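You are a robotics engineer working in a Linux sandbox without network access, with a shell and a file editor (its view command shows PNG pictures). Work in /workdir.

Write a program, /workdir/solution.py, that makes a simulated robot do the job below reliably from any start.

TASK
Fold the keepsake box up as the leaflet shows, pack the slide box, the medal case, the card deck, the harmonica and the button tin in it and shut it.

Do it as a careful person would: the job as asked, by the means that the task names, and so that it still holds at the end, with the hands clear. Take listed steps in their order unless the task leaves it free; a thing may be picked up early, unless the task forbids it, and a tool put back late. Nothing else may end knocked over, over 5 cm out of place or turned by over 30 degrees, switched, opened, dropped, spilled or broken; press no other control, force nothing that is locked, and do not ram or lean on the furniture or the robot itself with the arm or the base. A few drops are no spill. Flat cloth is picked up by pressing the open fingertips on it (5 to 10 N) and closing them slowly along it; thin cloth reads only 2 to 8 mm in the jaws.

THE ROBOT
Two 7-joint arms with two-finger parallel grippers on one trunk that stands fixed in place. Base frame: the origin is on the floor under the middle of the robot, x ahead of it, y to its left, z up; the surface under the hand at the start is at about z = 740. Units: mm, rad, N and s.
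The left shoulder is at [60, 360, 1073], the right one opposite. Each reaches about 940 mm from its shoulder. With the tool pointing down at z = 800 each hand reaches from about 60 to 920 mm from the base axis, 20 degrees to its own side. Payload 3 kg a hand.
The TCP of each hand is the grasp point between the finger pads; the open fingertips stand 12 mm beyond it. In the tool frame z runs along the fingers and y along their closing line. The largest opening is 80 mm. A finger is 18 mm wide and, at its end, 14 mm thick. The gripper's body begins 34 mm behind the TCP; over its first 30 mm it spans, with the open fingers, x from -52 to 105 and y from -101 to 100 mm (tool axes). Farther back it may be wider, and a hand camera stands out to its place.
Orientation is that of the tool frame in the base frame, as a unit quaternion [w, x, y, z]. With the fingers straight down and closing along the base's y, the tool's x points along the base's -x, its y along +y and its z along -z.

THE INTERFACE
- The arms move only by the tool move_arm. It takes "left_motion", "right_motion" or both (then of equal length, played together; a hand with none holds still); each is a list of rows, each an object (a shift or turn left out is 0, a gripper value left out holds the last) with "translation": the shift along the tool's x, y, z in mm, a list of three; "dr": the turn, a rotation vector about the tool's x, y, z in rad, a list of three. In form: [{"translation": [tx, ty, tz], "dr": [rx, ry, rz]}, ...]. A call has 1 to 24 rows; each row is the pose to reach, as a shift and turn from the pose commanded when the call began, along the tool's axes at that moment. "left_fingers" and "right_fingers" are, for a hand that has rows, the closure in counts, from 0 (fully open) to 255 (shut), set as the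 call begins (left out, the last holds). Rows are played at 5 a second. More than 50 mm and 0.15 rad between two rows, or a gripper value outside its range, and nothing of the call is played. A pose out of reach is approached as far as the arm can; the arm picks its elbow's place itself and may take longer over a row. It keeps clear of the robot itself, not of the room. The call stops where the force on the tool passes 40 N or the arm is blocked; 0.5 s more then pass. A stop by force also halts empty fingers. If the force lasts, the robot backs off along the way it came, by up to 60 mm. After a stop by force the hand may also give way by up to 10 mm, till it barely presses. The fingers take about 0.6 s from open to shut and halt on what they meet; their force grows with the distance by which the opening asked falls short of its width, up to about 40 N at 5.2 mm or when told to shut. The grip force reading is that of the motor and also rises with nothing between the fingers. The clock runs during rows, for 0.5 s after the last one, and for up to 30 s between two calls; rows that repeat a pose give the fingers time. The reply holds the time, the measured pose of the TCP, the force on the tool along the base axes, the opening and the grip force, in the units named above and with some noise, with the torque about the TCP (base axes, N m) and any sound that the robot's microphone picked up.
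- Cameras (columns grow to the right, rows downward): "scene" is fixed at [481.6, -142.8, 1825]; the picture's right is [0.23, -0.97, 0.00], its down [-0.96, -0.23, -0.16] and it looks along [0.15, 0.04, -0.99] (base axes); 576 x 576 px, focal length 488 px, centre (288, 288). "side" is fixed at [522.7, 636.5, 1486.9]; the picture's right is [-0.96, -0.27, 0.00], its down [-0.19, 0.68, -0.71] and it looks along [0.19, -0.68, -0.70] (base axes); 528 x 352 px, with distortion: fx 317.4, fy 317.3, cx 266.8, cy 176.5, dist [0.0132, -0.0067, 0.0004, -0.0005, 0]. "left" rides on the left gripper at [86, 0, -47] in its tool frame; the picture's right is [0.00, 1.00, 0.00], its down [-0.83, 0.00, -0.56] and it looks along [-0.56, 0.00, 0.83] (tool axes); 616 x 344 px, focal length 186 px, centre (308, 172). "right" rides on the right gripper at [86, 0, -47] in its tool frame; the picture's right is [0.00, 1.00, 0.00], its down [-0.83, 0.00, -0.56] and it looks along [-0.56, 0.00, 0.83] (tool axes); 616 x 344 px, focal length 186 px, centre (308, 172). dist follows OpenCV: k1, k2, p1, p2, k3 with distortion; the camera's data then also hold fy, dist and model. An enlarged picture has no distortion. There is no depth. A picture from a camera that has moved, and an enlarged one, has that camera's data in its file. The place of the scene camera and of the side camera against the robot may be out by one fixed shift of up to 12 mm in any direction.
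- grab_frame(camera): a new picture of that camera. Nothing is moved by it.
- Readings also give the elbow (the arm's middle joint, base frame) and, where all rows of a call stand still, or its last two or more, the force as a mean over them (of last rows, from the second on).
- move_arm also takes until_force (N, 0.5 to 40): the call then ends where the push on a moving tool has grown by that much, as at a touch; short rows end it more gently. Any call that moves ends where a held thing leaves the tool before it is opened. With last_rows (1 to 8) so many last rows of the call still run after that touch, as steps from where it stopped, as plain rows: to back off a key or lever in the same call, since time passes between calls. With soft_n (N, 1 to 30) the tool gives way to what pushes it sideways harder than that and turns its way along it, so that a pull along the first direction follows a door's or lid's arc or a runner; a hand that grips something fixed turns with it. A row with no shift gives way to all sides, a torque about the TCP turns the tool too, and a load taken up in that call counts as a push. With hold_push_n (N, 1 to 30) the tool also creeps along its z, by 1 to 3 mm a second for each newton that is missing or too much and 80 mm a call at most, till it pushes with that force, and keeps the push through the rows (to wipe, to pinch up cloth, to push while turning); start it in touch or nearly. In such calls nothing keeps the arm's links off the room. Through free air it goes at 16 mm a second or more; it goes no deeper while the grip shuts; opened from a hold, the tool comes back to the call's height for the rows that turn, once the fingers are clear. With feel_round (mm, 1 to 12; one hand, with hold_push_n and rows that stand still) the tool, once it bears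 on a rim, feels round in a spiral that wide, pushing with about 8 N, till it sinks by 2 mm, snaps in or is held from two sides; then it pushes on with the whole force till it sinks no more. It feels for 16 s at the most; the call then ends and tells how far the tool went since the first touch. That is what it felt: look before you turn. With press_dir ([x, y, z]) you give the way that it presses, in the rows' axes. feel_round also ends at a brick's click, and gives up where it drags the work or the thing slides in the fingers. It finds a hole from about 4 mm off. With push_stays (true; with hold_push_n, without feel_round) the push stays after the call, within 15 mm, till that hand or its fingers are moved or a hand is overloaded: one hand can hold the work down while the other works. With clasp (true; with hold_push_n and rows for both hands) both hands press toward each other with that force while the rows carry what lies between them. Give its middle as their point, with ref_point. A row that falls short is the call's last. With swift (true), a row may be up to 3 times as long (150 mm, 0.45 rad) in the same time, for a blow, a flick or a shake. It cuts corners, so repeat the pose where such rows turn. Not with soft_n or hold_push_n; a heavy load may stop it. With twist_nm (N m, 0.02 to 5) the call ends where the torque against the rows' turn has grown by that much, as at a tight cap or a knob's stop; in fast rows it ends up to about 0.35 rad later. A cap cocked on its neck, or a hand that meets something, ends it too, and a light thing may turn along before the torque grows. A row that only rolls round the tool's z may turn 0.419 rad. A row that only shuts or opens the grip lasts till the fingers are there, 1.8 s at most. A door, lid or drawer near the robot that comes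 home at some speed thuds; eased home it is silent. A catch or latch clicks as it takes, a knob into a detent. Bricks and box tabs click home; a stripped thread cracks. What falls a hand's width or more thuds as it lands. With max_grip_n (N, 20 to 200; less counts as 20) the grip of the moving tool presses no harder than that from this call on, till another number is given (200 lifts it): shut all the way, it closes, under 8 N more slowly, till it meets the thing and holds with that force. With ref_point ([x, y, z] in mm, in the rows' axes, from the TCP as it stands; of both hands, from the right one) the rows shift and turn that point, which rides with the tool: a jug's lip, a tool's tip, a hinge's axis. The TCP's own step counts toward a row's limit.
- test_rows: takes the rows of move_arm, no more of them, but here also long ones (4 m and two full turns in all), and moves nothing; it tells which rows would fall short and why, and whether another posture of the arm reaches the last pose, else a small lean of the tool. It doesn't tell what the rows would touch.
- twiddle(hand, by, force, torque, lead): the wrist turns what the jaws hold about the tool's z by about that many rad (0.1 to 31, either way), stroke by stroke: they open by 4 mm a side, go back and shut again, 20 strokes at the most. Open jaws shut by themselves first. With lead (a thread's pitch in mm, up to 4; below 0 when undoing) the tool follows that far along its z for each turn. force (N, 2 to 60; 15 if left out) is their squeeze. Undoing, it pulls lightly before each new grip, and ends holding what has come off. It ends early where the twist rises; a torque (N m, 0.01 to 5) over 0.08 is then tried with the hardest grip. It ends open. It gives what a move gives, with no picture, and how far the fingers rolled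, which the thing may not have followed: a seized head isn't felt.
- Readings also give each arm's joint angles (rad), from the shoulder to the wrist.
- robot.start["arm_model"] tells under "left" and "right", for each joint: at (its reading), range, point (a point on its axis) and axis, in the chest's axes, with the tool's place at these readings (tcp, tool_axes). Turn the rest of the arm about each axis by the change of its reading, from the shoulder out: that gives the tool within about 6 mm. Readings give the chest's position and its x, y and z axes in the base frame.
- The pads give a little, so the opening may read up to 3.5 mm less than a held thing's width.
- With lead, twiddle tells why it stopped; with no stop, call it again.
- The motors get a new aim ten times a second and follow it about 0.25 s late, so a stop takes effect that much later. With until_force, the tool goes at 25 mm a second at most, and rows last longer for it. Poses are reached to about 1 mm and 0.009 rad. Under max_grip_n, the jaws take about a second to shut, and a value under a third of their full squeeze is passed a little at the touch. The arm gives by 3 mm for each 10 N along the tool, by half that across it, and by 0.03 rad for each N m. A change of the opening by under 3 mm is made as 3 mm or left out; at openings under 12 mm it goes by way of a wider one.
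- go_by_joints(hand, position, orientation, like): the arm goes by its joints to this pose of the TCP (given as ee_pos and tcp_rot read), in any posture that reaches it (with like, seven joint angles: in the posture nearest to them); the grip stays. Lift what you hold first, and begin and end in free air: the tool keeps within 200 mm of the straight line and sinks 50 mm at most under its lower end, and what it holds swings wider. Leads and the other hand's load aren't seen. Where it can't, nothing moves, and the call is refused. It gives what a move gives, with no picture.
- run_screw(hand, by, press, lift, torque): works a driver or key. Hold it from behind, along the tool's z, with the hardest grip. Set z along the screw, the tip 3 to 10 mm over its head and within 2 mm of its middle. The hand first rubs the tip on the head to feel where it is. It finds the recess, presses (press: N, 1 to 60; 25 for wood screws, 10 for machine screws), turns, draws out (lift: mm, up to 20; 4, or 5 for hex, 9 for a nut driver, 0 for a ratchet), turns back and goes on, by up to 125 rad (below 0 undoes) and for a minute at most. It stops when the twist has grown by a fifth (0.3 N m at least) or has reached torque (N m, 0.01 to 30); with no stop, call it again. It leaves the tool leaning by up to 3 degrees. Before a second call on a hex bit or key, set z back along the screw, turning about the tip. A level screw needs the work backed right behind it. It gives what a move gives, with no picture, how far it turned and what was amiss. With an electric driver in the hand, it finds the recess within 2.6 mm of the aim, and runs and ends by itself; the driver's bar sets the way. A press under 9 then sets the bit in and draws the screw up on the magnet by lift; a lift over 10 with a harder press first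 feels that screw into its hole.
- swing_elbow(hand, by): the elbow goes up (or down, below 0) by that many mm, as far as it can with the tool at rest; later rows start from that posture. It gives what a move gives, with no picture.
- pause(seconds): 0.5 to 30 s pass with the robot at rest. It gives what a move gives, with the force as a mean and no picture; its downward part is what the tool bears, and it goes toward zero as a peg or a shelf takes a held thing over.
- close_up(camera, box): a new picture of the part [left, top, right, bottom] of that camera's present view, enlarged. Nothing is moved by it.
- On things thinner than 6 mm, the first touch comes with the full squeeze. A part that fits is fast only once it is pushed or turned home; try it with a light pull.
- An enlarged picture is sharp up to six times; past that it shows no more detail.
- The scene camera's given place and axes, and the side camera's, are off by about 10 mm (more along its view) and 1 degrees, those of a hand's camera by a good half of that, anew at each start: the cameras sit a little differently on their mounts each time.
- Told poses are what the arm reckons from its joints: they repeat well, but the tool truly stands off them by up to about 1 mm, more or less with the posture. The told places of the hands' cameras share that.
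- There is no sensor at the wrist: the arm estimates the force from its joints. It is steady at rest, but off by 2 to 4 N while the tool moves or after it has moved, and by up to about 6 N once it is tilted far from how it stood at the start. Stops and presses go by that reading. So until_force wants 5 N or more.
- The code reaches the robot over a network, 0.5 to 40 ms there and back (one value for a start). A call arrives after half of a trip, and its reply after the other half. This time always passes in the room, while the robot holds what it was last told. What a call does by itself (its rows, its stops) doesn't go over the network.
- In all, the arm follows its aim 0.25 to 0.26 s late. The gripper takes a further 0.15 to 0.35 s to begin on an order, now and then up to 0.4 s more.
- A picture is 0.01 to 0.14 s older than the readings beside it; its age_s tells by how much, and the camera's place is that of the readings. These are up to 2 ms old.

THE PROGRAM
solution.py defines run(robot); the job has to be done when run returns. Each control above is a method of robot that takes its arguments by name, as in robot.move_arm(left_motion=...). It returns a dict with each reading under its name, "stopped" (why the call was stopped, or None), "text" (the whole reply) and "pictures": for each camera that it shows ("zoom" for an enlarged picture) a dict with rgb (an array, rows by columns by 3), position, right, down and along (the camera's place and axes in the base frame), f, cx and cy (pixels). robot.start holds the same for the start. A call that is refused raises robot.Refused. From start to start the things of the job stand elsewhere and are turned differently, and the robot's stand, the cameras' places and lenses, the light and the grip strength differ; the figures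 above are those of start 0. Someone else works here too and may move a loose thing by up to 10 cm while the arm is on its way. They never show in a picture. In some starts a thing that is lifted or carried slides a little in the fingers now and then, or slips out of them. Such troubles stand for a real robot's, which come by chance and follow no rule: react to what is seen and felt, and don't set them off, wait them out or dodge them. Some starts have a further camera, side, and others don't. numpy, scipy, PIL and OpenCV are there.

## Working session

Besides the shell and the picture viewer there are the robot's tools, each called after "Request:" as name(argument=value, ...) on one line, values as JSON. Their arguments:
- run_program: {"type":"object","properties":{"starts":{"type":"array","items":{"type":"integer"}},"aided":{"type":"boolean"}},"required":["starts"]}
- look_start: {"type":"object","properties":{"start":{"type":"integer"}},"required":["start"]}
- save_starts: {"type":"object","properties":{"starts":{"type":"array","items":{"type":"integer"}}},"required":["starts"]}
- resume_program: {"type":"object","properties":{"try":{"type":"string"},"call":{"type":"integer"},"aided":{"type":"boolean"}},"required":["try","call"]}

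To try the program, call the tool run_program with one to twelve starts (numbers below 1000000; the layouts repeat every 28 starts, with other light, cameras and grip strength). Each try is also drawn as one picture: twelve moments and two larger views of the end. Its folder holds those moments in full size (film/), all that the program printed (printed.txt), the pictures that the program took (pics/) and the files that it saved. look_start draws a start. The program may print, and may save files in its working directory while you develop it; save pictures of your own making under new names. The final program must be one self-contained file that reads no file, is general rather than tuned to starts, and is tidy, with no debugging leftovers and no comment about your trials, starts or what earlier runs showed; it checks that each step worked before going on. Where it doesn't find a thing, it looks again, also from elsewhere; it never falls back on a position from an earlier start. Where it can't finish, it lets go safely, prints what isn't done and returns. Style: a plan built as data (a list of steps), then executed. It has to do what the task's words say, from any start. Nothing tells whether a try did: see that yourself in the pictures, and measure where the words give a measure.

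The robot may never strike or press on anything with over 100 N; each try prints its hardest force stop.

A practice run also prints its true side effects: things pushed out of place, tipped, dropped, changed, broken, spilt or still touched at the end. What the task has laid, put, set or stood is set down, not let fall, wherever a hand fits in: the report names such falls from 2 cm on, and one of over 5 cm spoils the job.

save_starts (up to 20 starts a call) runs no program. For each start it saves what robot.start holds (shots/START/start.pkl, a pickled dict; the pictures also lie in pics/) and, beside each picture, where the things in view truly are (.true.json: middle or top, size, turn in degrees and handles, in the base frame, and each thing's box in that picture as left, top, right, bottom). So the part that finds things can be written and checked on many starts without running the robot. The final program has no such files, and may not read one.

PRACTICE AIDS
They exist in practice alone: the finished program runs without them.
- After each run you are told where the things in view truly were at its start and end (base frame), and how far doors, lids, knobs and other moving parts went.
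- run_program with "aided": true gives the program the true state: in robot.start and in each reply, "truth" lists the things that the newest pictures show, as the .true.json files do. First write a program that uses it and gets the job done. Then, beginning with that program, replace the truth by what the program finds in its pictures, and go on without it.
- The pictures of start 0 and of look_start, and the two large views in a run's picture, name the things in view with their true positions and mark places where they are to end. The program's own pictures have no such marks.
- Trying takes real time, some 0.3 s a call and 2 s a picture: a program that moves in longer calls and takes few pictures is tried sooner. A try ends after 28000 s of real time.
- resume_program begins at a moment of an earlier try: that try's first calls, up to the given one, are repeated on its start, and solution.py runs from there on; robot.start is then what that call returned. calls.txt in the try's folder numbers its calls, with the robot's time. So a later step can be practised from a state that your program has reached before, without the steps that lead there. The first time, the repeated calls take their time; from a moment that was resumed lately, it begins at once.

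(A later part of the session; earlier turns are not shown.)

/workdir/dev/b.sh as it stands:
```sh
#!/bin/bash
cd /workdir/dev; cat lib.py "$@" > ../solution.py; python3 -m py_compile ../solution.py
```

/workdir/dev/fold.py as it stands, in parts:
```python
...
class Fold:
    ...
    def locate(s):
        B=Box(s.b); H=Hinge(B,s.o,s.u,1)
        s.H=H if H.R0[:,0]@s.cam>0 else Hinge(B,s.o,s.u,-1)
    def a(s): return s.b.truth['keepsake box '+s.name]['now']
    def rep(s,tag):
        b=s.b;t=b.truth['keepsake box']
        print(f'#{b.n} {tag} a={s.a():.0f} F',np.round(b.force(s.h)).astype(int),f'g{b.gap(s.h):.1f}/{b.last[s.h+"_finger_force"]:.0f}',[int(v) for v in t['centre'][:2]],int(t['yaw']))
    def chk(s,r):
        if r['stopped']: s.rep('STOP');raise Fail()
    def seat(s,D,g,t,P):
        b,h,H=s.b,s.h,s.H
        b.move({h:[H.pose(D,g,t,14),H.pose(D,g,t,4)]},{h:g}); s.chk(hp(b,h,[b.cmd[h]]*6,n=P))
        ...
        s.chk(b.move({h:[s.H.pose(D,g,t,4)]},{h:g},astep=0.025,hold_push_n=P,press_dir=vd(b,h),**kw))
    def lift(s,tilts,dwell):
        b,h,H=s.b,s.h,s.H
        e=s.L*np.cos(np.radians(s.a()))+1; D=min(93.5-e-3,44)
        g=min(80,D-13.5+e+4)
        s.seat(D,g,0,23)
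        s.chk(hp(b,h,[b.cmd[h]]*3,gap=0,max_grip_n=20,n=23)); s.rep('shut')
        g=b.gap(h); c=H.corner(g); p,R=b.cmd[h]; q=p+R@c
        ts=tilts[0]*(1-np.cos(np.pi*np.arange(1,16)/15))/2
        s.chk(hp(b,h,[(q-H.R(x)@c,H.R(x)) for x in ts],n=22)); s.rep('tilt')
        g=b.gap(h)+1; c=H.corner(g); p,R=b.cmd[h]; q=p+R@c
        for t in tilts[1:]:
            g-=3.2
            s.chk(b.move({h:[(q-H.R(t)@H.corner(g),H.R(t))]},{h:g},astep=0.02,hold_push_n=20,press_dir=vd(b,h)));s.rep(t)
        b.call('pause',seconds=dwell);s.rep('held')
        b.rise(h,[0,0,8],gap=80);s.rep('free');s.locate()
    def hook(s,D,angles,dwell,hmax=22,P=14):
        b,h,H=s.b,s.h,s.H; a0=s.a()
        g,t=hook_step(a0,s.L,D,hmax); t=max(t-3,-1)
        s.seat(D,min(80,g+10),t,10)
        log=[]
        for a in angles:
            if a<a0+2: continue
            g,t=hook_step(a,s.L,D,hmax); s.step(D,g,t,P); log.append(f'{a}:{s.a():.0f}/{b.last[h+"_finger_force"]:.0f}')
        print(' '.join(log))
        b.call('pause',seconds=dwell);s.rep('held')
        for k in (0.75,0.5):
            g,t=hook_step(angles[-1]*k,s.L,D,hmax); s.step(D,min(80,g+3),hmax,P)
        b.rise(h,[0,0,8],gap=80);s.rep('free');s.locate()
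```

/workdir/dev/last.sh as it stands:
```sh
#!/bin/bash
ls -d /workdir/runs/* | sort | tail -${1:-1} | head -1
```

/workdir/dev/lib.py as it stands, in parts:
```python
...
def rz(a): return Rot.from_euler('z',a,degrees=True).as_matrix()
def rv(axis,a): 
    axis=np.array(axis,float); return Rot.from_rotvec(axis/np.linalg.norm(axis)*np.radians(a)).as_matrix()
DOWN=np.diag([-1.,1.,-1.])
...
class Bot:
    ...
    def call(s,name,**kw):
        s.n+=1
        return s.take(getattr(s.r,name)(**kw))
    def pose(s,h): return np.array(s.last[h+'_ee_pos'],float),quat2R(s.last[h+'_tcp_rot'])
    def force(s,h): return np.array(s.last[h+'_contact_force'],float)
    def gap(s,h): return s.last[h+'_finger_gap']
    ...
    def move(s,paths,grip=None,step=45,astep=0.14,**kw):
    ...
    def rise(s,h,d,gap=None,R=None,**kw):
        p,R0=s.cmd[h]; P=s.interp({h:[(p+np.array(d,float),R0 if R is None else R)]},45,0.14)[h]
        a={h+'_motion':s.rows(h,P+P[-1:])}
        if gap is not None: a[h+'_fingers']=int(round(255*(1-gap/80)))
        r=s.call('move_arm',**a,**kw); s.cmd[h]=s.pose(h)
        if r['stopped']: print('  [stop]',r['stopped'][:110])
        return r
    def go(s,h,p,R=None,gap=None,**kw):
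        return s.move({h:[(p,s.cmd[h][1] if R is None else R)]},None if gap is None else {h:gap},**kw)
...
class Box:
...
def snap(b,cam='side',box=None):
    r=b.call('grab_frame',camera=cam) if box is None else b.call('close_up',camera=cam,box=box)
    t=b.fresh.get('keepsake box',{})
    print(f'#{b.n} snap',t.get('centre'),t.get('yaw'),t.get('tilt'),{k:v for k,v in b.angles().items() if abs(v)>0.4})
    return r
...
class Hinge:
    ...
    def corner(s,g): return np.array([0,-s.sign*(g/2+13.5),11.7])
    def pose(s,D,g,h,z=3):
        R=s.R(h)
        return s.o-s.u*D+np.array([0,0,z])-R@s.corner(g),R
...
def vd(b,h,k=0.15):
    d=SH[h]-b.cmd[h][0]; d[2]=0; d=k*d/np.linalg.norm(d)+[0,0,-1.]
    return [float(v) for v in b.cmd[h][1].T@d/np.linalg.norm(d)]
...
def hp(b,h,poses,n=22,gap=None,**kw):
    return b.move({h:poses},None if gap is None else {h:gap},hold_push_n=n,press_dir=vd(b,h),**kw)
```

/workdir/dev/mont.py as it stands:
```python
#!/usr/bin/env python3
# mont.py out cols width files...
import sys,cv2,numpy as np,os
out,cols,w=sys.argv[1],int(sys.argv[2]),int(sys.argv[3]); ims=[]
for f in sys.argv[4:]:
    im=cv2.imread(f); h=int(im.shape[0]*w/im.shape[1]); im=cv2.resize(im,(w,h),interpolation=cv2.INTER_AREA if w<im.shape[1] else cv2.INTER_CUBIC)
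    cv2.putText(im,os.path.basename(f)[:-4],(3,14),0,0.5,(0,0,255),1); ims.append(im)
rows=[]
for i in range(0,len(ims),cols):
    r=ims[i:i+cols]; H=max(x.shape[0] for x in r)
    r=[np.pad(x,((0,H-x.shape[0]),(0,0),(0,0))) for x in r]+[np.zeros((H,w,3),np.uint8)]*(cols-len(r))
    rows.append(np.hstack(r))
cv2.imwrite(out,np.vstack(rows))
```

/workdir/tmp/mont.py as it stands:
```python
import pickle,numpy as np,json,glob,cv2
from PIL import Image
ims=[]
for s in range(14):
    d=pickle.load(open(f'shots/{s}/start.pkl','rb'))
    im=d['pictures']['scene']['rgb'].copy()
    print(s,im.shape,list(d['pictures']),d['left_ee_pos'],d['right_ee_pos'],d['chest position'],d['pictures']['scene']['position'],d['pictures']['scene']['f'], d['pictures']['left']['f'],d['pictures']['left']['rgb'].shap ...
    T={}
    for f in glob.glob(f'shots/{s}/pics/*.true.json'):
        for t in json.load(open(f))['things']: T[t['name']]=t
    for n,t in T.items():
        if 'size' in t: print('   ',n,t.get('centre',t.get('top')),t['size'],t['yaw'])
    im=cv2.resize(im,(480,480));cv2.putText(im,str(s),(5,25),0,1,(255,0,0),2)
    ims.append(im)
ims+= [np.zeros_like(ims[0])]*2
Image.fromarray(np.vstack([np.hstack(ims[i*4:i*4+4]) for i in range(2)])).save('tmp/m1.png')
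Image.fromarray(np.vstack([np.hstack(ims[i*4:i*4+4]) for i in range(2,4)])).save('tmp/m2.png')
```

Request:
run_program(starts=[10], aided=true)

```text
start 10: the program crashed; ended at 61 s after 26 calls; force stops 1, the hardest at 40 N; side effects: keep box is still touched; picture: runs/025_start10/film.png
truly, at the start (base frame, mm): keepsake box middle [622.0, -43.0, 741.0], turned -4.0 degrees; slide box middle [656.0, 464.0, 750.0], turned 52.0 degrees; keepsake box inside top [622.0, -42.0, 743.0], turned -4.0 degrees; medal case middle [811.0, 419.0, 750.0], turned -10.0 degrees; card deck middle [537.0, -503.0, 749.0], turned -175.0 degrees; harmonica middle [652.0, -360.0, 749.0], turned 114.0 degrees; button tin middle [883.0, -291.0, 750.0], turned -138.0 degrees; keepsake box inner wall middle [607.0, -232.0, 741.0], turned to 0.0 degrees (shut 90.0, open 0.0); keepsake box left front ear middle [485.0, -166.0, 741.0], turned to -0.0 degrees (shut 90.0, open 0.0); keepsake box wall top middle [610.0, -204.0, 741.0], turned to -0.0 degrees (shut 90.0, open 0.0); keepsake box left back ear middle [505.0, 97.0, 741.0], turned to 0.0 degrees (shut 90.0, open 0.0); keepsake box back wall middle [632.0, 88.0, 741.0], turned to -0.0 degrees (shut 90.0, open 0.0); keepsake box front wall middle [612.0, -175.0, 741.0], turned to -0.0 degrees (shut 90.0, open 0.0); keepsake box left lid wing middle [524.0, 227.0, 741.0], turned to 0.0 degrees (shut 90.0, open 0.0); keepsake box lid middle [641.0, 215.0, 741.0], turned to 0.0 degrees (shut 90.0, open 0.0); keepsake box left side middle [495.0, -34.0, 741.0], turned to 0.0 degrees (shut 90.0, open 0.0)
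truly, at the end (base frame, mm): keepsake box middle [653.0, -48.0, 741.0], turned -4.0 degrees; slide box middle [656.0, 464.0, 750.0], turned 52.0 degrees; keepsake box inside top [653.0, -46.0, 743.0], turned -4.0 degrees; medal case middle [811.0, 419.0, 750.0], turned -10.0 degrees; card deck middle [537.0, -503.0, 749.0], turned -175.0 degrees; harmonica middle [652.0, -360.0, 749.0], turned 114.0 degrees; button tin middle [883.0, -291.0, 750.0], turned -138.0 degrees; keepsake box left side middle [528.0, -40.0, 749.0], turned to 17.7 degrees (shut 90.0, open 0.0); keepsake box left back ear middle [536.0, 92.0, 749.0], turned to 0.0 degrees (shut 90.0, open 0.0); keepsake box left front ear middle [520.0, -172.0, 749.0], turned to 0.0 degrees (shut 90.0, open 0.0); keepsake box back wall middle [661.0, 85.0, 741.0], turned to 0.0 degrees (shut 90.0, open 0.0); keepsake box front wall middle [645.0, -180.0, 742.0], turned to 0.0 degrees (shut 90.0, open 0.0); keepsake box wall top middle [643.0, -208.0, 742.0], turned to -0.0 degrees (shut 90.0, open 0.0); keepsake box inner wall middle [642.0, -237.0, 742.0], turned to -0.0 degrees (shut 90.0, open 0.0); keepsake box right side middle [780.0, -55.0, 742.0], turned to 0.0 degrees (shut 90.0, open 0.0); keepsake box left lid wing middle [552.0, 222.0, 742.0], turned to 0.0 degrees (shut 90.0, open 0.0)
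truly, parts that move: keepsake box inner wall turns from 90 (shut) to 0 (open) degrees: 0 at the start, 0 to 0 on the way, -0 at the end; keepsake box left front ear turns from 90 (shut) to 0 (open) degrees: -0 at the start, -0 to -0 on the way, 0 at the end; keepsake box wall top turns from 90 (shut) to 0 (open) degrees: -0 at the start, -0 to -0 on the way, -0 at the end; keepsake box left back ear turns from 90 (shut) to 0 (open) degrees: 0 at the start, 0 to 0 on the way, 0 at the end; keepsake box back wall turns from 90 (shut) to 0 (open) degrees: -0 at the start, -0 to -0 on the way, 0 at the end; keepsake box front wall turns from 90 (shut) to 0 (open) degrees: -0 at the start, -0 to -0 on the way, 0 at the end; keepsake box left lid wing turns from 90 (shut) to 0 (open) degrees: 0 at the start, 0 to 0 on the way, 0 at the end; keepsake box lid turns from 90 (shut) to 0 (open) degrees: 0 at the start, 0 to 0 on the way, 0 at the end
#6 shut a=0 F [-5 -1 22] g73.2/16 [621, -43] -4
#7 tilt a=22 F [-5  0 28] g71.3/16 [621, -43] -4
#8 22 a=5 F [-3  2 23] g66.7/0 [621, -43] -4
#9 26 a=5 F [-6  0 24] g65.9/0 [621, -43] -4
#10 held a=5 F [-5  1 24] g66.2/0 [621, -43] -4
#11 free a=5 F [-3  3 13] g78.0/0 [625, -43] -5
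#14 shut a=8 F [-1 -1 23] g69.1/15 [625, -45] -5
#15 tilt a=24 F [-1  1 24] g67.2/18 [625, -45] -5
#16 18 a=28 F [-6 -1 23] g66.7/4 [626, -45] -5
#17 23 a=38 F [-8  0 26] g64.8/7 [626, -45] -5
#18 held a=38 F [-7  0 25] g64.8/7 [626, -45] -5
#19 free a=18 F [ 0  2 14] g78.0/0 [632, -45] -5
  [stop] stopped in row 3 (right hand): the force on the tool passed its limit at 40 N (the readings are from after the
#26 STOP a=18 F [2 0 1] g58.3/0 [653, -48] -4
Traceback (most recent call last):
  File "solution.py", line 190, in run
    F.hook(41,(26,32,40,50,62,75,88),3)
    ~~~~~~^^^^^^^^^^^^^^^^^^^^^^^^^^^^^
  File "solution.py", line 176, in hook
    g,t=hook_step(a,s.L,D,hmax); s.step(D,g,t,P); log.append(f'{a}:{s.a():.0f}/{b.last[h+"_finger_force"]:.0f}')
                                 ~~~~~~^^^^^^^^^
  File "solution.py", line 153, in step
    s.chk(b.move({h:[s.H.pose(D,g,t,4)]},{h:g},astep=0.025,hold_push_n=P,press_dir=vd(b,h),**kw))
    ~~~~~^^^^^^^^^^^^^^^^^^^^^^^^^^^^^^^^^^^^^^^^^^^^^^^^^^^^^^^^^^^^^^^^^^^^^^^^^^^^^^^^^^^^^^^^
  File "solution.py", line 147, in chk
    if r['stopped']: s.rep('STOP');raise Fail()
                                   ^^^^^^^^^^^^
<run_path>.Fail
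```

```bash
cd /workdir && cat > dev/e9.py <<'EOF'
def run(robot):
    b=Bot(robot); h='right'; t=b.truth['harmonica']
    R=rz(t['yaw']-180)@DOWN; c=np.array(t['centre'])
    b.move({h:[(c+[0,0,100],R),(c+[0,0,6],R)]})
    def g(w,n=5,**kw):
        b.move({h:[b.cmd[h]]*n},{h:w},**kw); return f'{w}:{b.gap(h):.1f}/{b.last[h+"_finger_force"]:.1f}'
    for m in (200,20):
        o=[]
        for w in (28,27,26,25,24,23,22,20,15,0):
            g(40,3,max_grip_n=m); o.append(g(w))
        print(m,' '.join(o))
        print(' then',' '.join(g(w) for w in (22,23,24,25,26,27,26,25,24,23,22,21,20)))
        g(40);print(' steps',' '.join(g(w,2) for w in (37,34,33,32,31,30,29,28,27,26,25,24,23,22,21)))
    g(60)
EOF
dev/b.sh e9.py
```

```text
(no output)
```

Request:
run_program(starts=[10], aided=true)

```text
start 10: the program ran to its end; ended at 149 s after 100 calls; force stops 0; side effects: none; picture: runs/026_start10/film.png
truly, at the start (base frame, mm): keepsake box middle [622.0, -43.0, 741.0], turned -4.0 degrees; slide box middle [656.0, 464.0, 750.0], turned 52.0 degrees; keepsake box inside top [622.0, -42.0, 743.0], turned -4.0 degrees; medal case middle [811.0, 419.0, 750.0], turned -10.0 degrees; card deck middle [537.0, -503.0, 749.0], turned -175.0 degrees; harmonica middle [652.0, -360.0, 749.0], turned 114.0 degrees; button tin middle [883.0, -291.0, 750.0], turned -138.0 degrees; keepsake box inner wall middle [607.0, -232.0, 741.0], turned to 0.0 degrees (shut 90.0, open 0.0); keepsake box left front ear middle [485.0, -166.0, 741.0], turned to -0.0 degrees (shut 90.0, open 0.0); keepsake box wall top middle [610.0, -204.0, 741.0], turned to -0.0 degrees (shut 90.0, open 0.0); keepsake box left back ear middle [505.0, 97.0, 741.0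], turned to 0.0 degrees (shut 90.0, open 0.0); keepsake box back wall middle [632.0, 88.0, 741.0], turned to -0.0 degrees (shut 90.0, open 0.0); keepsake box front wall middle [612.0, -175.0, 741.0], turned to -0.0 degrees (shut 90.0, open 0.0); keepsake box left lid wing middle [524.0, 227.0, 741.0], turned to 0.0 degrees (shut 90.0, open 0.0); keepsake box lid middle [641.0, 215.0, 741.0], turned to 0.0 degrees (shut 90.0, open 0.0); keepsake box left side middle [495.0, -34.0, 741.0], turned to 0.0 degrees (shut 90.0, open 0.0)
truly, at the end (base frame, mm): keepsake box middle [622.0, -43.0, 741.0], turned -4.0 degrees; slide box middle [656.0, 464.0, 750.0], turned 52.0 degrees; keepsake box inside top [622.0, -42.0, 743.0], turned -4.0 degrees; medal case middle [811.0, 419.0, 750.0], turned -10.0 degrees; card deck middle [537.0, -503.0, 749.0], turned -175.0 degrees; harmonica middle [652.0, -359.0, 749.0], turned 114.0 degrees; button tin middle [883.0, -291.0, 750.0], turned -138.0 degrees; keepsake box inner wall middle [607.0, -232.0, 741.0], turned to 0.0 degrees (shut 90.0, open 0.0); keepsake box wall top middle [610.0, -204.0, 741.0], turned to -0.0 degrees (shut 90.0, open 0.0); keepsake box front wall middle [612.0, -175.0, 741.0], turned to -0.0 degrees (shut 90.0, open 0.0); keepsake box right front ear middle [738.0, -185.0, 741.0], turned to -0.0 degrees (shut 90.0, open 0.0); keepsake box left front ear middle [485.0, -166.0, 741.0], turned to -0.0 degrees (shut 90.0, open 0.0); keepsake box left back ear middle [505.0, 97.0, 741.0], turned to 0.0 degrees (shut 90.0, open 0.0); keepsake box back wall middle [632.0, 88.0, 741.0], turned to -0.0 degrees (shut 90.0, open 0.0); keepsake box left lid wing middle [524.0, 227.0, 741.0], turned to 0.0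 degrees (shut 90.0, open 0.0); keepsake box lid middle [641.0, 215.0, 741.0], turned to 0.0 degrees (shut 90.0, open 0.0)
truly, parts that move: keepsake box inner wall turns from 90 (shut) to 0 (open) degrees: 0 at the start, 0 to 0 on the way, 0 at the end; keepsake box left front ear turns from 90 (shut) to 0 (open) degrees: -0 at the start, -0 to -0 on the way, -0 at the end; keepsake box wall top turns from 90 (shut) to 0 (open) degrees: -0 at the start, -0 to -0 on the way, -0 at the end; keepsake box left back ear turns from 90 (shut) to 0 (open) degrees: 0 at the start, 0 to 0 on the way, 0 at the end; keepsake box back wall turns from 90 (shut) to 0 (open) degrees: -0 at the start, -0 to -0 on the way, -0 at the end; keepsake box front wall turns from 90 (shut) to 0 (open) degrees: -0 at the start, -0 to -0 on the way, -0 at the end; keepsake box left lid wing turns from 90 (shut) to 0 (open) degrees: 0 at the start, 0 to 0 on the way, 0 at the end; keepsake box lid turns from 90 (shut) to 0 (open) degrees: 0 at the start, 0 to 0 on the way, 0 at the end
200 28:28.1/0.0 27:27.0/0.1 26:26.7/18.6 25:26.7/18.8 24:26.7/19.0 23:26.7/19.7 22:26.7/19.4 20:26.7/23.7 15:26.7/23.8 0:26.7/24.3
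 then 22:26.7/24.2 23:26.7/23.5 24:26.7/23.9 25:26.7/24.4 26:26.7/23.4 27:27.0/1.4 26:26.7/18.9 25:26.7/18.6 24:26.7/18.3 23:26.7/19.1 22:26.7/18.1 21:26.7/24.1 20:26.7/23.6
 steps 37:36.7/0.1 34:33.5/0.0 33:33.5/0.1 32:33.5/0.2 31:30.5/0.2 30:30.5/0.1 29:30.5/0.0 28:27.5/0.1 27:27.5/0.1 26:27.5/0.1 25:26.7/18.9 24:26.7/18.8 23:26.7/18.9 22:26.7/19.1 21:26.7/23.7
20 28:27.8/0.1 27:27.0/0.1 26:26.7/19.1 25:26.7/18.9 24:26.7/19.9 23:26.7/19.2 22:26.7/19.5 20:26.7/20.0 15:26.7/19.1 0:26.7/19.4
 then 22:26.7/18.7 23:26.7/19.7 24:26.7/19.9 25:26.7/19.2 26:26.7/19.3 27:28.6/0.0 26:26.7/19.1 25:26.7/18.8 24:26.7/18.9 23:26.7/18.4 22:26.7/18.8 21:26.7/19.0 20:26.7/19.0
 steps 37:36.7/0.1 34:33.8/0.1 33:33.8/0.1 32:33.8/0.0 31:30.8/0.1 30:30.8/0.0 29:30.8/0.2 28:27.8/0.1 27:27.8/0.0 26:27.8/0.0 25:26.7/18.9 24:26.7/19.1 23:26.7/18.6 22:26.7/19.0 21:26.7/19.2
```

```bash
cd /workdir
python3 - <<'EOF'
s=open('/workdir/dev/fold.py').read()
i=s.index('    def lift(');j=s.index('    def hook(')
s=s[:i]+'''    def off(s):
        b,h=s.b,s.h
        g=b.gap(h); t=s.t; p,R=b.cmd[h]; q=p+R@s.H.corner(g)
        t2=t*0.7; R2=s.H.R(t2); g2=min(80,g+10)
        b.rise(h,q-R2@s.H.corner(g2)-p+[0,0,12],gap=g2,R=R2);s.rep('free');s.locate()
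    def lift(s,tilts,dwell,P=22,inter=5):
        b,h,H=s.b,s.h,s.H
        e=s.L*np.cos(np.radians(s.a()))+0.5; D=min(93.5-e-3,50)
        w=D-13.5+e; g=w-inter
        s.seat(D,min(80,w+3),0,P-4)
        p,R=b.cmd[h]; q=p+R@H.corner(w+3); log=[]
        for t in (0,)+tuple(tilts):
            if t:
                w=b.gap(h)
                if w-g<inter-1.5: g-=3
            q=q-H.u*np.clip(0.1*(5-b.force(h)@H.u),-0.7,0.7)
            s.t=t; R=H.R(t); c=H.corner(w-(t>12))
            s.chk(b.move({h:[(q-R@c,R)]*2},{h:g},astep=0.022,hold_push_n=P,press_dir=vd(b,h)))
            log.append(f'{t}:a{s.a():.0f} g{b.gap(h):.1f}/{g:.0f}/{b.last[h+"_finger_force"]:.0f} u{b.force(h)@H.u:.0f} z{b.force(h)[2]:.0f}')
        print(s.name,' | '.join(log))
        b.call('pause',seconds=dwell);s.rep('held')
        s.off()
'''+s[j:]
open('/workdir/dev/fold.py','w').write(s)
EOF
cat > dev/e8.py <<'EOF'
def run(robot):
    b=Bot(robot); B=Box(b)
    b.go('left',[480,380,950])
    for h,name,cam in (('right','left side',[0,-1,0]),('right','right side',[0,-1,0]),('left','left lid wing',[0,1,0]),('left','right lid wing',[0,1,0]),('left','lid flap',[-1,0,0])):
        if name=='left lid wing': b.go('right',[500,-380,950],DOWN)
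        b.call('grab_frame',camera='scene')
        F=Fold(b,h,name,cam)
        b.move({h:[F.H.pose(38,80,0,110)]},{h:80}); b.call('grab_frame',camera=h);F.locate()
        try: F.lift((5,10,15,19,23,27,30),4)
        except Fail: pass
        b.rise(h,[0,0,80],gap=80)
EOF
dev/b.sh fold.py e8.py
```

```text
(no output)
```

Request:
run_program(starts=[10], aided=true)

```text
start 10: the program ran to its end; ended at 113 s after 75 calls; force stops 1, the hardest at 40 N; side effects: none; picture: runs/027_start10/film.png
truly, at the start (base frame, mm): keepsake box middle [622.0, -43.0, 741.0], turned -4.0 degrees; slide box middle [656.0, 464.0, 750.0], turned 52.0 degrees; keepsake box inside top [622.0, -42.0, 743.0], turned -4.0 degrees; medal case middle [811.0, 419.0, 750.0], turned -10.0 degrees; card deck middle [537.0, -503.0, 749.0], turned -175.0 degrees; harmonica middle [652.0, -360.0, 749.0], turned 114.0 degrees; button tin middle [883.0, -291.0, 750.0], turned -138.0 degrees; keepsake box inner wall middle [607.0, -232.0, 741.0], turned to 0.0 degrees (shut 90.0, open 0.0); keepsake box left front ear middle [485.0, -166.0, 741.0], turned to -0.0 degrees (shut 90.0, open 0.0); keepsake box wall top middle [610.0, -204.0, 741.0], turned to -0.0 degrees (shut 90.0, open 0.0); keepsake box left back ear middle [505.0, 97.0, 741.0], turned to 0.0 degrees (shut 90.0, open 0.0); keepsake box back wall middle [632.0, 88.0, 741.0], turned to -0.0 degrees (shut 90.0, open 0.0); keepsake box front wall middle [612.0, -175.0, 741.0], turned to -0.0 degrees (shut 90.0, open 0.0); keepsake box left lid wing middle [524.0, 227.0, 741.0], turned to 0.0 degrees (shut 90.0, open 0.0); keepsake box lid middle [641.0, 215.0, 741.0], turned to 0.0 degrees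 (shut 90.0, open 0.0); keepsake box left side middle [495.0, -34.0, 741.0], turned to 0.0 degrees (shut 90.0, open 0.0)
truly, at the end (base frame, mm): keepsake box middle [620.0, -45.0, 742.0], turned -4.0 degrees; slide box middle [656.0, 464.0, 750.0], turned 52.0 degrees; keepsake box inside top [620.0, -43.0, 743.0], turned -4.0 degrees; medal case middle [811.0, 419.0, 750.0], turned -10.0 degrees; card deck middle [537.0, -503.0, 749.0], turned -175.0 degrees; harmonica middle [652.0, -360.0, 749.0], turned 114.0 degrees; button tin middle [883.0, -291.0, 750.0], turned -138.0 degrees; keepsake box lid flap middle [646.0, 336.0, 742.0], turned to 0.0 degrees (shut 90.0, open 0.0); keepsake box lid middle [638.0, 214.0, 741.0], turned to 0.0 degrees (shut 90.0, open 0.0); keepsake box left lid wing middle [521.0, 225.0, 742.0], turned to 0.1 degrees (shut 90.0, open 0.0); keepsake box right lid wing middle [755.0, 209.0, 742.0], turned to 0.1 degrees (shut 90.0, open 0.0); keepsake box back wall middle [629.0, 87.0, 742.0], turned to -0.0 degrees (shut 90.0, open 0.0); keepsake box inner wall middle [607.0, -234.0, 742.0], turned to -0.0 degrees (shut 90.0, open 0.0); keepsake box left back ear middle [503.0, 95.0, 742.0], turned to 0.0 degrees (shut 90.0, open 0.0); keepsake box right back ear middle [756.0, 78.0, 742.0], turned to 0.1 degrees (shut 90.0, open 0.0); keepsake box wall top middle [609.0, -206.0, 742.0], turned to -0.0 degrees (shut 90.0, open 0.0)
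truly, parts that move: keepsake box inner wall turns from 90 (shut) to 0 (open) degrees: 0 at the start, 0 to 0 on the way, -0 at the end; keepsake box left front ear turns from 90 (shut) to 0 (open) degrees: -0 at the start, -0 to -0 on the way, 0 at the end; keepsake box wall top turns from 90 (shut) to 0 (open) degrees: -0 at the start, -0 to -0 on the way, -0 at the end; keepsake box left back ear turns from 90 (shut) to 0 (open) degrees: 0 at the start, 0 to 0 on the way, 0 at the end; keepsake box back wall turns from 90 (shut) to 0 (open) degrees: -0 at the start, -0 to -0 on the way, -0 at the end; keepsake box front wall turns from 90 (shut) to 0 (open) degrees: -0 at the start, -0 to 0.1 on the way, 0 at the end; keepsake box left lid wing turns from 90 (shut) to 0 (open) degrees: 0 at the start, 0 to 0.1 on the way, 0.1 at the end; keepsake box lid turns from 90 (shut) to 0 (open) degrees: 0 at the start, 0 to 0 on the way, 0 at the end
  [stop] stopped in row 4 (right hand): the force on the tool passed its limit at 40 N (the readings are from after the
#9 STOP a=0 F [-2  2  0] g73.2/3 [627, -44] -4
right side 0:a0 g74.5/72/6 u1 z18 | 5:a0 g69.1/69/0 u1 z22 | 10:a0 g64.8/66/0 u2 z21 | 15:a0 g60.8/63/0 u5 z23 | 19:a0 g59.4/60/0 u9 z22 | 23:a0 g53.7/57/0 u3 z24 | 27:a0 g52.4/54/0 u9 z22 | 30:a0 g52.1/51/0 u10 z23
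#24 held a=0 F [ 9 -1 23] g52.1/0 [629, -43] -4
#25 free a=0 F [2 2 7] g61.3/0 [625, -43] -4
left lid wing 0:a-0 g72.6/72/2 u5 z21 | 5:a0 g67.2/69/0 u6 z24 | 10:a0 g65.6/66/0 u11 z28 | 15:a0 g59.9/63/0 u7 z26 | 19:a0 g58.6/60/0 u13 z27 | 23:a0 g54.3/57/0 u3 z23 | 27:a0 g50.5/54/0 u7 z26 | 30:a0 g49.7/51/0 u11 z26
#41 held a=0 F [-11   0  25] g50.0/0 [625, -44] -5
#42 free a=0 F [ 2 -2  3] g59.9/0 [625, -44] -5
right lid wing 0:a-0 g74.0/72/5 u-1 z18 | 5:a0 g68.6/69/0 u-0 z22 | 10:a0 g64.0/66/0 u4 z22 | 15:a0 g62.6/63/0 u10 z22 | 19:a0 g57.5/60/0 u4 z22 | 23:a0 g56.4/57/0 u9 z23 | 27:a0 g51.3/54/0 u2 z22 | 30:a0 g50.5/51/0 u7 z22
#57 held a=0 F [ 7  1 22] g50.5/0 [625, -43] -4
#58 free a=0 F [ 1 -2  6] g59.7/0 [622, -43] -4
lid flap 0:a0 g76.4/72/9 u1 z16 | 5:a8 g75.9/72/9 u6 z23 | 10:a0 g71.3/72/0 u1 z23 | 15:a0 g66.4/69/0 u5 z25 | 19:a0 g65.3/66/0 u7 z25 | 23:a0 g59.9/63/0 u2 z24 | 27:a0 g58.6/60/0 u6 z25 | 30:a0 g58.6/57/0 u6 z24
#73 held a=0 F [ 0  6 24] g58.6/0 [621, -43] -4
#74 free a=0 F [ 2 -1  0] g68.3/0 [620, -45] -4
```

```bash
cd /workdir && python3 - <<'EOF'
s=open('/workdir/dev/fold.py').read()
i=s.index('    def lift(');j=s.index('    def hook(')
s=s[:i]+'''    def lift(s,tilts,dwell,P=20,inter=10):
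        b,h,H=s.b,s.h,s.H
        e=s.L*np.cos(np.radians(s.a()))+0.5; D=min(93.5-e-3,50)
        w=D-13.5+e; g=w-inter
        s.seat(D,min(80,w+3),0,13)
        p,R=b.cmd[h]; c=H.corner(w+3); log=[]; t0=0
        for t in (0,)+tuple(tilts):
            p,R=b.cmd[h]
            if t:
                c=H.corner(b.gap(h))
                if b.last[h+'_finger_force']<(14 if t<12 else 9): g-=3
            q=p+R@c-H.u*np.clip(0.1*(4-b.force(h)@H.u),-0.5,0.5)
            s.t=t; n=max(4,int((t-t0)/1.2)+1); ts=t0+(t-t0)*(1-np.cos(np.pi*np.arange(1,n+1)/n))/2; t0=t
            r=b.move({h:[(q-H.R(x)@c,H.R(x)) for x in ts]},{h:g},hold_push_n=P,press_dir=vd(b,h),max_grip_n=20)
            log.append(f'{t}:a{s.a():.0f} g{b.gap(h):.1f}/{g:.0f}/{b.last[h+"_finger_force"]:.0f} u{b.force(h)@H.u:.0f} z{b.force(h)[2]:.0f}')
            if r['stopped']: print(log); s.chk(r)
        print(s.name,' | '.join(log))
        b.call('pause',seconds=dwell);s.rep('held')
        s.off()
'''+s[j:]
s=s.replace("-p+[0,0,12]","-p+[0,0,15]")
open('/workdir/dev/fold.py','w').write(s)
EOF
sed -i 's/F.lift((5,10,15,19,23,27,30),4)/F.lift((8,15,21,26,30),4)/' dev/e8.py; dev/b.sh fold.py e8.py
```

```text
(no output)
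```

Request:
run_program(starts=[10], aided=true)

```text
start 10: the program ran to its end; ended at 121 s after 72 calls; force stops 0; side effects: none; picture: runs/028_start10/film.png
truly, at the start (base frame, mm): keepsake box middle [622.0, -43.0, 741.0], turned -4.0 degrees; slide box middle [656.0, 464.0, 750.0], turned 52.0 degrees; keepsake box inside top [622.0, -42.0, 743.0], turned -4.0 degrees; medal case middle [811.0, 419.0, 750.0], turned -10.0 degrees; card deck middle [537.0, -503.0, 749.0], turned -175.0 degrees; harmonica middle [652.0, -360.0, 749.0], turned 114.0 degrees; button tin middle [883.0, -291.0, 750.0], turned -138.0 degrees; keepsake box inner wall middle [607.0, -232.0, 741.0], turned to 0.0 degrees (shut 90.0, open 0.0); keepsake box left front ear middle [485.0, -166.0, 741.0], turned to -0.0 degrees (shut 90.0, open 0.0); keepsake box wall top middle [610.0, -204.0, 741.0], turned to -0.0 degrees (shut 90.0, open 0.0); keepsake box left back ear middle [505.0, 97.0, 741.0], turned to 0.0 degrees (shut 90.0, open 0.0); keepsake box back wall middle [632.0, 88.0, 741.0], turned to -0.0 degrees (shut 90.0, open 0.0); keepsake box front wall middle [612.0, -175.0, 741.0], turned to -0.0 degrees (shut 90.0, open 0.0); keepsake box left lid wing middle [524.0, 227.0, 741.0], turned to 0.0 degrees (shut 90.0, open 0.0); keepsake box lid middle [641.0, 215.0, 741.0], turned to 0.0 degrees (shut 90.0, open 0.0); keepsake box left side middle [495.0, -34.0, 741.0], turned to 0.0 degrees (shut 90.0, open 0.0)
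truly, at the end (base frame, mm): keepsake box middle [621.0, -40.0, 742.0], turned -5.0 degrees; slide box middle [656.0, 464.0, 750.0], turned 52.0 degrees; keepsake box inside top [621.0, -39.0, 743.0], turned -5.0 degrees; medal case middle [811.0, 419.0, 750.0], turned -10.0 degrees; card deck middle [537.0, -503.0, 749.0], turned -175.0 degrees; harmonica middle [652.0, -360.0, 749.0], turned 114.0 degrees; button tin middle [883.0, -291.0, 750.0], turned -138.0 degrees; keepsake box lid flap middle [651.0, 340.0, 742.0], turned to 0.0 degrees (shut 90.0, open 0.0); keepsake box lid middle [641.0, 218.0, 741.0], turned to 0.0 degrees (shut 90.0, open 0.0); keepsake box right lid wing middle [758.0, 212.0, 742.0], turned to 0.1 degrees (shut 90.0, open 0.0); keepsake box left lid wing middle [524.0, 231.0, 742.0], turned to 0.1 degrees (shut 90.0, open 0.0); keepsake box back wall middle [631.0, 91.0, 741.0], turned to -0.0 degrees (shut 90.0, open 0.0); keepsake box inner wall middle [606.0, -229.0, 742.0], turned to -0.0 degrees (shut 90.0, open 0.0); keepsake box right back ear middle [758.0, 81.0, 742.0], turned to 0.1 degrees (shut 90.0, open 0.0); keepsake box left back ear middle [504.0, 101.0, 742.0], turned to 0.0 degrees (shut 90.0, open 0.0); keepsake box wall top middle [608.0, -201.0, 742.0], turned to -0.0 degrees (shut 90.0, open 0.0)
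truly, parts that move: keepsake box inner wall turns from 90 (shut) to 0 (open) degrees: 0 at the start, 0 to 0 on the way, -0 at the end; keepsake box left front ear turns from 90 (shut) to 0 (open) degrees: -0 at the start, -0 to -0 on the way, 0 at the end; keepsake box wall top turns from 90 (shut) to 0 (open) degrees: -0 at the start, -0 to -0 on the way, -0 at the end; keepsake box left back ear turns from 90 (shut) to 0 (open) degrees: 0 at the start, 0 to 0 on the way, 0 at the end; keepsake box back wall turns from 90 (shut) to 0 (open) degrees: -0 at the start, -0.1 to -0 on the way, -0 at the end; keepsake box front wall turns from 90 (shut) to 0 (open) degrees: -0 at the start, -0 to -0 on the way, 0 at the end; keepsake box left lid wing turns from 90 (shut) to 0 (open) degrees: 0 at the start, 0 to 0.1 on the way, 0.1 at the end; keepsake box lid turns from 90 (shut) to 0 (open) degrees: 0 at the start, 0 to 0.1 on the way, 0 at the end
left side 0:a-0 g70.5/67/7 u5 z21 | 8:a0 g63.2/64/0 u4 z24 | 15:a0 g59.1/61/0 u2 z22 | 21:a0 g58.6/58/0 u0 z21 | 26:a0 g52.9/55/0 u-4 z22 | 30:a0 g52.4/52/0 u-1 z22
#13 held a=0 F [ 2  1 22] g52.4/0 [623, -43] -4
#14 free a=0 F [ 0  0 -2] g62.4/0 [620, -45] -4
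right side 0:a0 g68.9/67/5 u-3 z20 | 8:a0 g63.7/64/0 u-2 z21 | 15:a0 g59.9/61/0 u-3 z21 | 21:a0 g57.2/58/0 u-0 z21 | 26:a0 g52.7/55/0 u0 z22 | 30:a0 g52.1/52/0 u0 z21
#27 held a=0 F [ 0 -3 21] g52.1/0 [623, -44] -4
#28 free a=0 F [0 1 0] g62.1/1 [620, -44] -5
left lid wing 0:a-0 g68.3/67/4 u4 z21 | 8:a0 g63.2/64/0 u3 z23 | 15:a0 g59.1/61/0 u-1 z22 | 21:a0 g58.1/58/0 u2 z23 | 26:a0 g53.7/55/0 u-4 z21 | 30:a0 g53.2/52/0 u-2 z22
#42 held a=0 F [ 2 -1 22] g53.2/0 [621, -44] -5
#43 free a=0 F [ 2  0 -1] g63.2/0 [619, -43] -4
right lid wing 0:a-0 g68.6/67/4 u-5 z20 | 8:a0 g64.0/64/0 u-3 z20 | 15:a0 g61.0/61/0 u-4 z21 | 21:a0 g57.5/58/0 u-6 z23 | 26:a0 g53.7/55/0 u-5 z21 | 30:a0 g52.1/52/0 u-6 z21
#56 held a=0 F [-6  1 21] g52.1/0 [622, -43] -5
#57 free a=0 F [-1  0  0] g62.1/0 [622, -43] -5
lid flap 0:a0 g70.2/67/7 u0 z21 | 8:a0 g64.0/64/0 u-0 z22 | 15:a0 g60.2/61/0 u-2 z22 | 21:a0 g55.9/58/0 u-3 z21 | 26:a0 g55.6/55/0 u-3 z23 | 30:a0 g50.2/52/0 u-5 z21
#70 held a=0 F [ 1 -5 21] g50.2/0 [621, -43] -5
#71 free a=0 F [ 1 -1  0] g60.2/0 [621, -40] -5
```

```bash
cd /workdir && cat > dev/e9.py <<'EOF'
def run(robot):
    b=Bot(robot); B=Box(b); h='right'
    H=Hinge(B,(-101.6,-20),(-1,0),1)
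    b.move({'left':[(B.P(-135,170,50),B.R@rv([1,0,0],-33)@rz(-90)@DOWN)],h:[H.pose(38,80,0,120)]})
    snap(b,'right')
    for t,P in ((0,20),(-1.5,20),(-0.7,27)):
        B=Box(b);H=Hinge(B,(-101.6,-20),(-1,0),1)
        b.move({h:[H.pose(39,80,t,14),H.pose(39,80,t,4)]},{h:80})
        hp(b,h,[b.cmd[h]]*8,n=P);rep(b,f'press {t} {P}',h)
        o=[]
        for g in (76.5,73.5,70.5,67.5,64.5):
            hp(b,h,[b.cmd[h]]*4,n=P,gap=g)
            o.append(f'{g}:{b.gap(h):.1f}/{b.last[h+"_finger_force"]:.0f} u{b.force(h)@H.u:.0f} T{b.last[h+"_wrist_torque"][1]:.1f} x{b.truth["keepsake box"]["centre"][0]:.0f}')
        print(' | '.join(o))
        b.call('close_up',camera='left',box=[268,170,368,226])
        b.rise(h,[0,0,25],gap=80); snap(b,'right')
EOF
dev/b.sh e9.py
```

```text
(no output)
```

Request:
run_program(starts=[10], aided=true)

```text
start 10: the program ran to its end; ended at 52 s after 32 calls; force stops 1, the hardest at 40 N; side effects: none; picture: runs/029_start10/film.png
truly, at the start (base frame, mm): keepsake box middle [622.0, -43.0, 741.0], turned -4.0 degrees; slide box middle [656.0, 464.0, 750.0], turned 52.0 degrees; keepsake box inside top [622.0, -42.0, 743.0], turned -4.0 degrees; medal case middle [811.0, 419.0, 750.0], turned -10.0 degrees; card deck middle [537.0, -503.0, 749.0], turned -175.0 degrees; harmonica middle [652.0, -360.0, 749.0], turned 114.0 degrees; button tin middle [883.0, -291.0, 750.0], turned -138.0 degrees; keepsake box inner wall middle [607.0, -232.0, 741.0], turned to 0.0 degrees (shut 90.0, open 0.0); keepsake box left front ear middle [485.0, -166.0, 741.0], turned to -0.0 degrees (shut 90.0, open 0.0); keepsake box wall top middle [610.0, -204.0, 741.0], turned to -0.0 degrees (shut 90.0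, open 0.0); keepsake box left back ear middle [505.0, 97.0, 741.0], turned to 0.0 degrees (shut 90.0, open 0.0); keepsake box back wall middle [632.0, 88.0, 741.0], turned to -0.0 degrees (shut 90.0, open 0.0); keepsake box front wall middle [612.0, -175.0, 741.0], turned to -0.0 degrees (shut 90.0, open 0.0); keepsake box left lid wing middle [524.0, 227.0, 741.0], turned to 0.0 degrees (shut 90.0, open 0.0); keepsake box lid middle [641.0, 215.0, 741.0], turned to 0.0 degrees (shut 90.0, open 0.0); keepsake box left side middle [495.0, -34.0, 741.0], turned to 0.0 degrees (shut 90.0, open 0.0)
truly, at the end (base frame, mm): keepsake box middle [632.0, -42.0, 742.0], turned -4.0 degrees; slide box middle [656.0, 464.0, 750.0], turned 52.0 degrees; keepsake box inside top [632.0, -41.0, 743.0], turned -4.0 degrees; medal case middle [811.0, 419.0, 750.0], turned -10.0 degrees; card deck middle [537.0, -503.0, 749.0], turned -175.0 degrees; harmonica middle [652.0, -360.0, 749.0], turned 114.0 degrees; button tin middle [883.0, -291.0, 750.0], turned -138.0 degrees; keepsake box left side middle [505.0, -34.0, 742.0], turned to 0.8 degrees (shut 90.0, open 0.0); keepsake box left back ear middle [513.0, 97.0, 742.0], turned to 0.0 degrees (shut 90.0, open 0.0); keepsake box left lid wing middle [531.0, 227.0, 742.0], turned to 0.0 degrees (shut 90.0, open 0.0); keepsake box left front ear middle [497.0, -167.0, 742.0], turned to 0.7 degrees (shut 90.0, open 0.0); keepsake box back wall middle [640.0, 90.0, 741.0], turned to -0.0 degrees (shut 90.0, open 0.0); keepsake box front wall middle [624.0, -174.0, 742.0], turned to 0.1 degrees (shut 90.0, open 0.0); keepsake box lid middle [648.0, 216.0, 741.0], turned to 0.0 degrees (shut 90.0, open 0.0); keepsake box wall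 top middle [622.0, -203.0, 742.0], turned to -0.0 degrees (shut 90.0, open 0.0); keepsake box inner wall middle [620.0, -231.0, 742.0], turned to -0.0 degrees (shut 90.0, open 0.0)
truly, parts that move: keepsake box inner wall turns from 90 (shut) to 0 (open) degrees: 0 at the start, 0 to 0 on the way, -0 at the end; keepsake box left front ear turns from 90 (shut) to 0 (open) degrees: -0 at the start, -0 to 0.7 on the way, 0.7 at the end; keepsake box wall top turns from 90 (shut) to 0 (open) degrees: -0 at the start, -0 to -0 on the way, -0 at the end; keepsake box left back ear turns from 90 (shut) to 0 (open) degrees: 0 at the start, 0 to 0 on the way, 0 at the end; keepsake box back wall turns from 90 (shut) to 0 (open) degrees: -0 at the start, -0 to -0 on the way, -0 at the end; keepsake box front wall turns from 90 (shut) to 0 (open) degrees: -0 at the start, -0 to 0.4 on the way, 0.1 at the end; keepsake box left lid wing turns from 90 (shut) to 0 (open) degrees: 0 at the start, 0 to 0 on the way, 0 at the end; keepsake box lid turns from 90 (shut) to 0 (open) degrees: 0 at the start, -0.1 to 0 on the way, 0 at the end
#2 snap [622.0, -43.0, 741.0] -4.0 0 {}
#4 press 0 20 z13.9 F [-7 -1 23] T [-0.1, -0.8, -0.2] g79.1 gf0 622 -43 741 -4 0 | 
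76.5:76.4/0 u2 T-0.8 x622 | 73.5:76.1/7 u0 T-0.7 x622 | 70.5:74.8/11 u1 T-0.5 x622 | 67.5:68.0/3 u4 T-0.7 x624 | 64.5:68.0/7 u4 T-0.7 x624
#12 snap [625.0, -43.0, 742.0] -4.0 0 {'left side': 0.7, 'left front ear': 0.7}
#14 press -1.5 20 z13.9 F [-1 -2 19] T [-0.1, -0.2, 0.0] g79.9 gf0 625 -43 741 -4 0 | Lside=1 Lfrontear=1
76.5:77.8/2 u2 T-0.3 x624 | 73.5:76.7/7 u2 T-0.3 x624 | 70.5:74.5/10 u5 T-0.3 x624 | 67.5:67.2/6 u2 T-0.3 x628 | 64.5:67.2/6 u3 T-0.3 x628
#22 snap [628.0, -42.0, 742.0] -4.0 0 {'left side': 0.8, 'left front ear': 0.7}
#24 press -0.7 27 z13.8 F [-5 -2 27] T [-0.3, -0.3, -0.2] g79.4 gf0 628 -42 741 -4 0 | Lside=1 Lfrontear=1
  [stop] stopped in row 1 (right hand): the force on the tool passed its limit at 40 N (the readings are from after the
76.5:79.1/8 u4 T-0.3 x628 | 73.5:75.9/6 u5 T-0.4 x627 | 70.5:75.9/12 u4 T-0.4 x627 | 67.5:71.8/0 u-1 T0.2 x632 | 64.5:64.8/0 u3 T0.5 x633
#32 snap [632.0, -42.0, 742.0] -4.0 0 {'left side': 0.8, 'left front ear': 0.7}
```

```bash
cd /workdir && d=$(dev/last.sh); python3 dev/mont.py tmp/m.png 3 520 $(ls $d/pics/*zoom.png)
```

```text
(no output)
```

View /workdir/tmp/m.png

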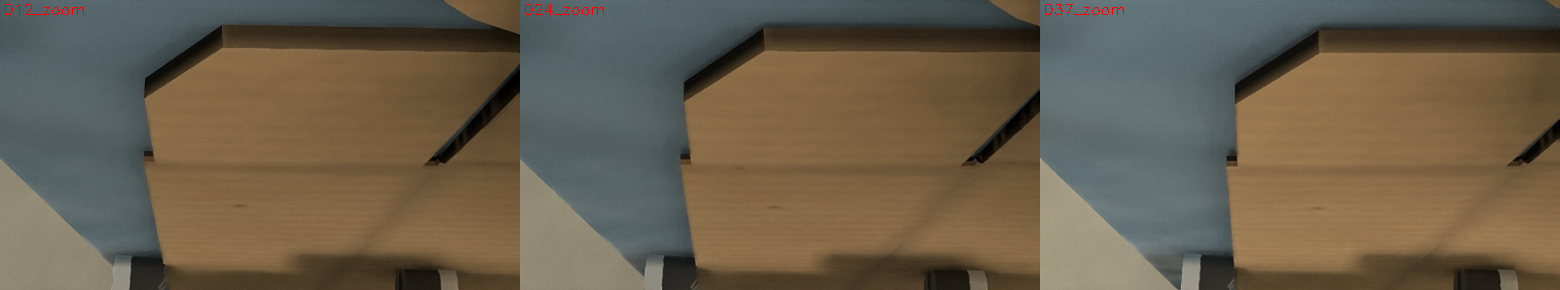

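```bash
cd /workdir
python3 - <<'EOF'
s=open('/workdir/dev/fold.py').read()
i=s.index('    def lift(');j=s.index('    def hook(')
s=s[:i]+'''    def lift(s,tilts,dwell,P=26):
        b,h,H=s.b,s.h,s.H
        e=s.L*np.cos(np.radians(s.a()))+0.5; D=min(93.5-e-3,50)
        w=D-13.5+e; t0=-1.6; log=[]
        def note(t,r):
            log.append(f'{t}:a{s.a():.0f} g{b.gap(h):.1f}/{b.last[h+"_finger_force"]:.0f} u{b.force(h)@H.u:.0f} z{b.force(h)[2]:.0f}')
            if r['stopped']: print(log); s.chk(r)
        s.seat(D,min(80,w+3),t0,6)
        note('c',hp(b,h,[(b.cmd[h][0]-H.u*1.0,b.cmd[h][1])]*3,gap=w-2,n=6,max_grip_n=20))
        note('p',hp(b,h,[b.cmd[h]]*7,n=P))
        note('s',hp(b,h,[b.cmd[h]]*3,gap=0,n=P))
        for k,t in enumerate(tilts):
            p,R=b.cmd[h]; w=b.gap(h); c=H.corner(w)
            du=np.clip(0.15*(7-b.force(h)@H.u),-0.5,2)+(0.5 if k else 0)
            s.t=t; n=max(4,int((t-t0)/1.6)+1); f=(1-np.cos(np.pi*np.arange(1,n+1)/n))/2
            rows=[(p+R@c-H.u*du*min(1,3*x)-H.R(t0+(t-t0)*x)@c,H.R(t0+(t-t0)*x)) for x in f]; t0=t
            note(t,hp(b,h,rows,n=P-(2 if k==0 else 4),gap=None if k==0 else w-5))
        print(s.name,' | '.join(log))
        b.call('pause',seconds=dwell);s.rep('held')
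        s.off()
'''+s[j:]
open('/workdir/dev/fold.py','w').write(s)
EOF
sed -i 's/F.lift((8,15,21,26,30),4)/F.lift((13,20,26,30),4)/' dev/e8.py; dev/b.sh fold.py e8.py
```

```text
(no output)
```

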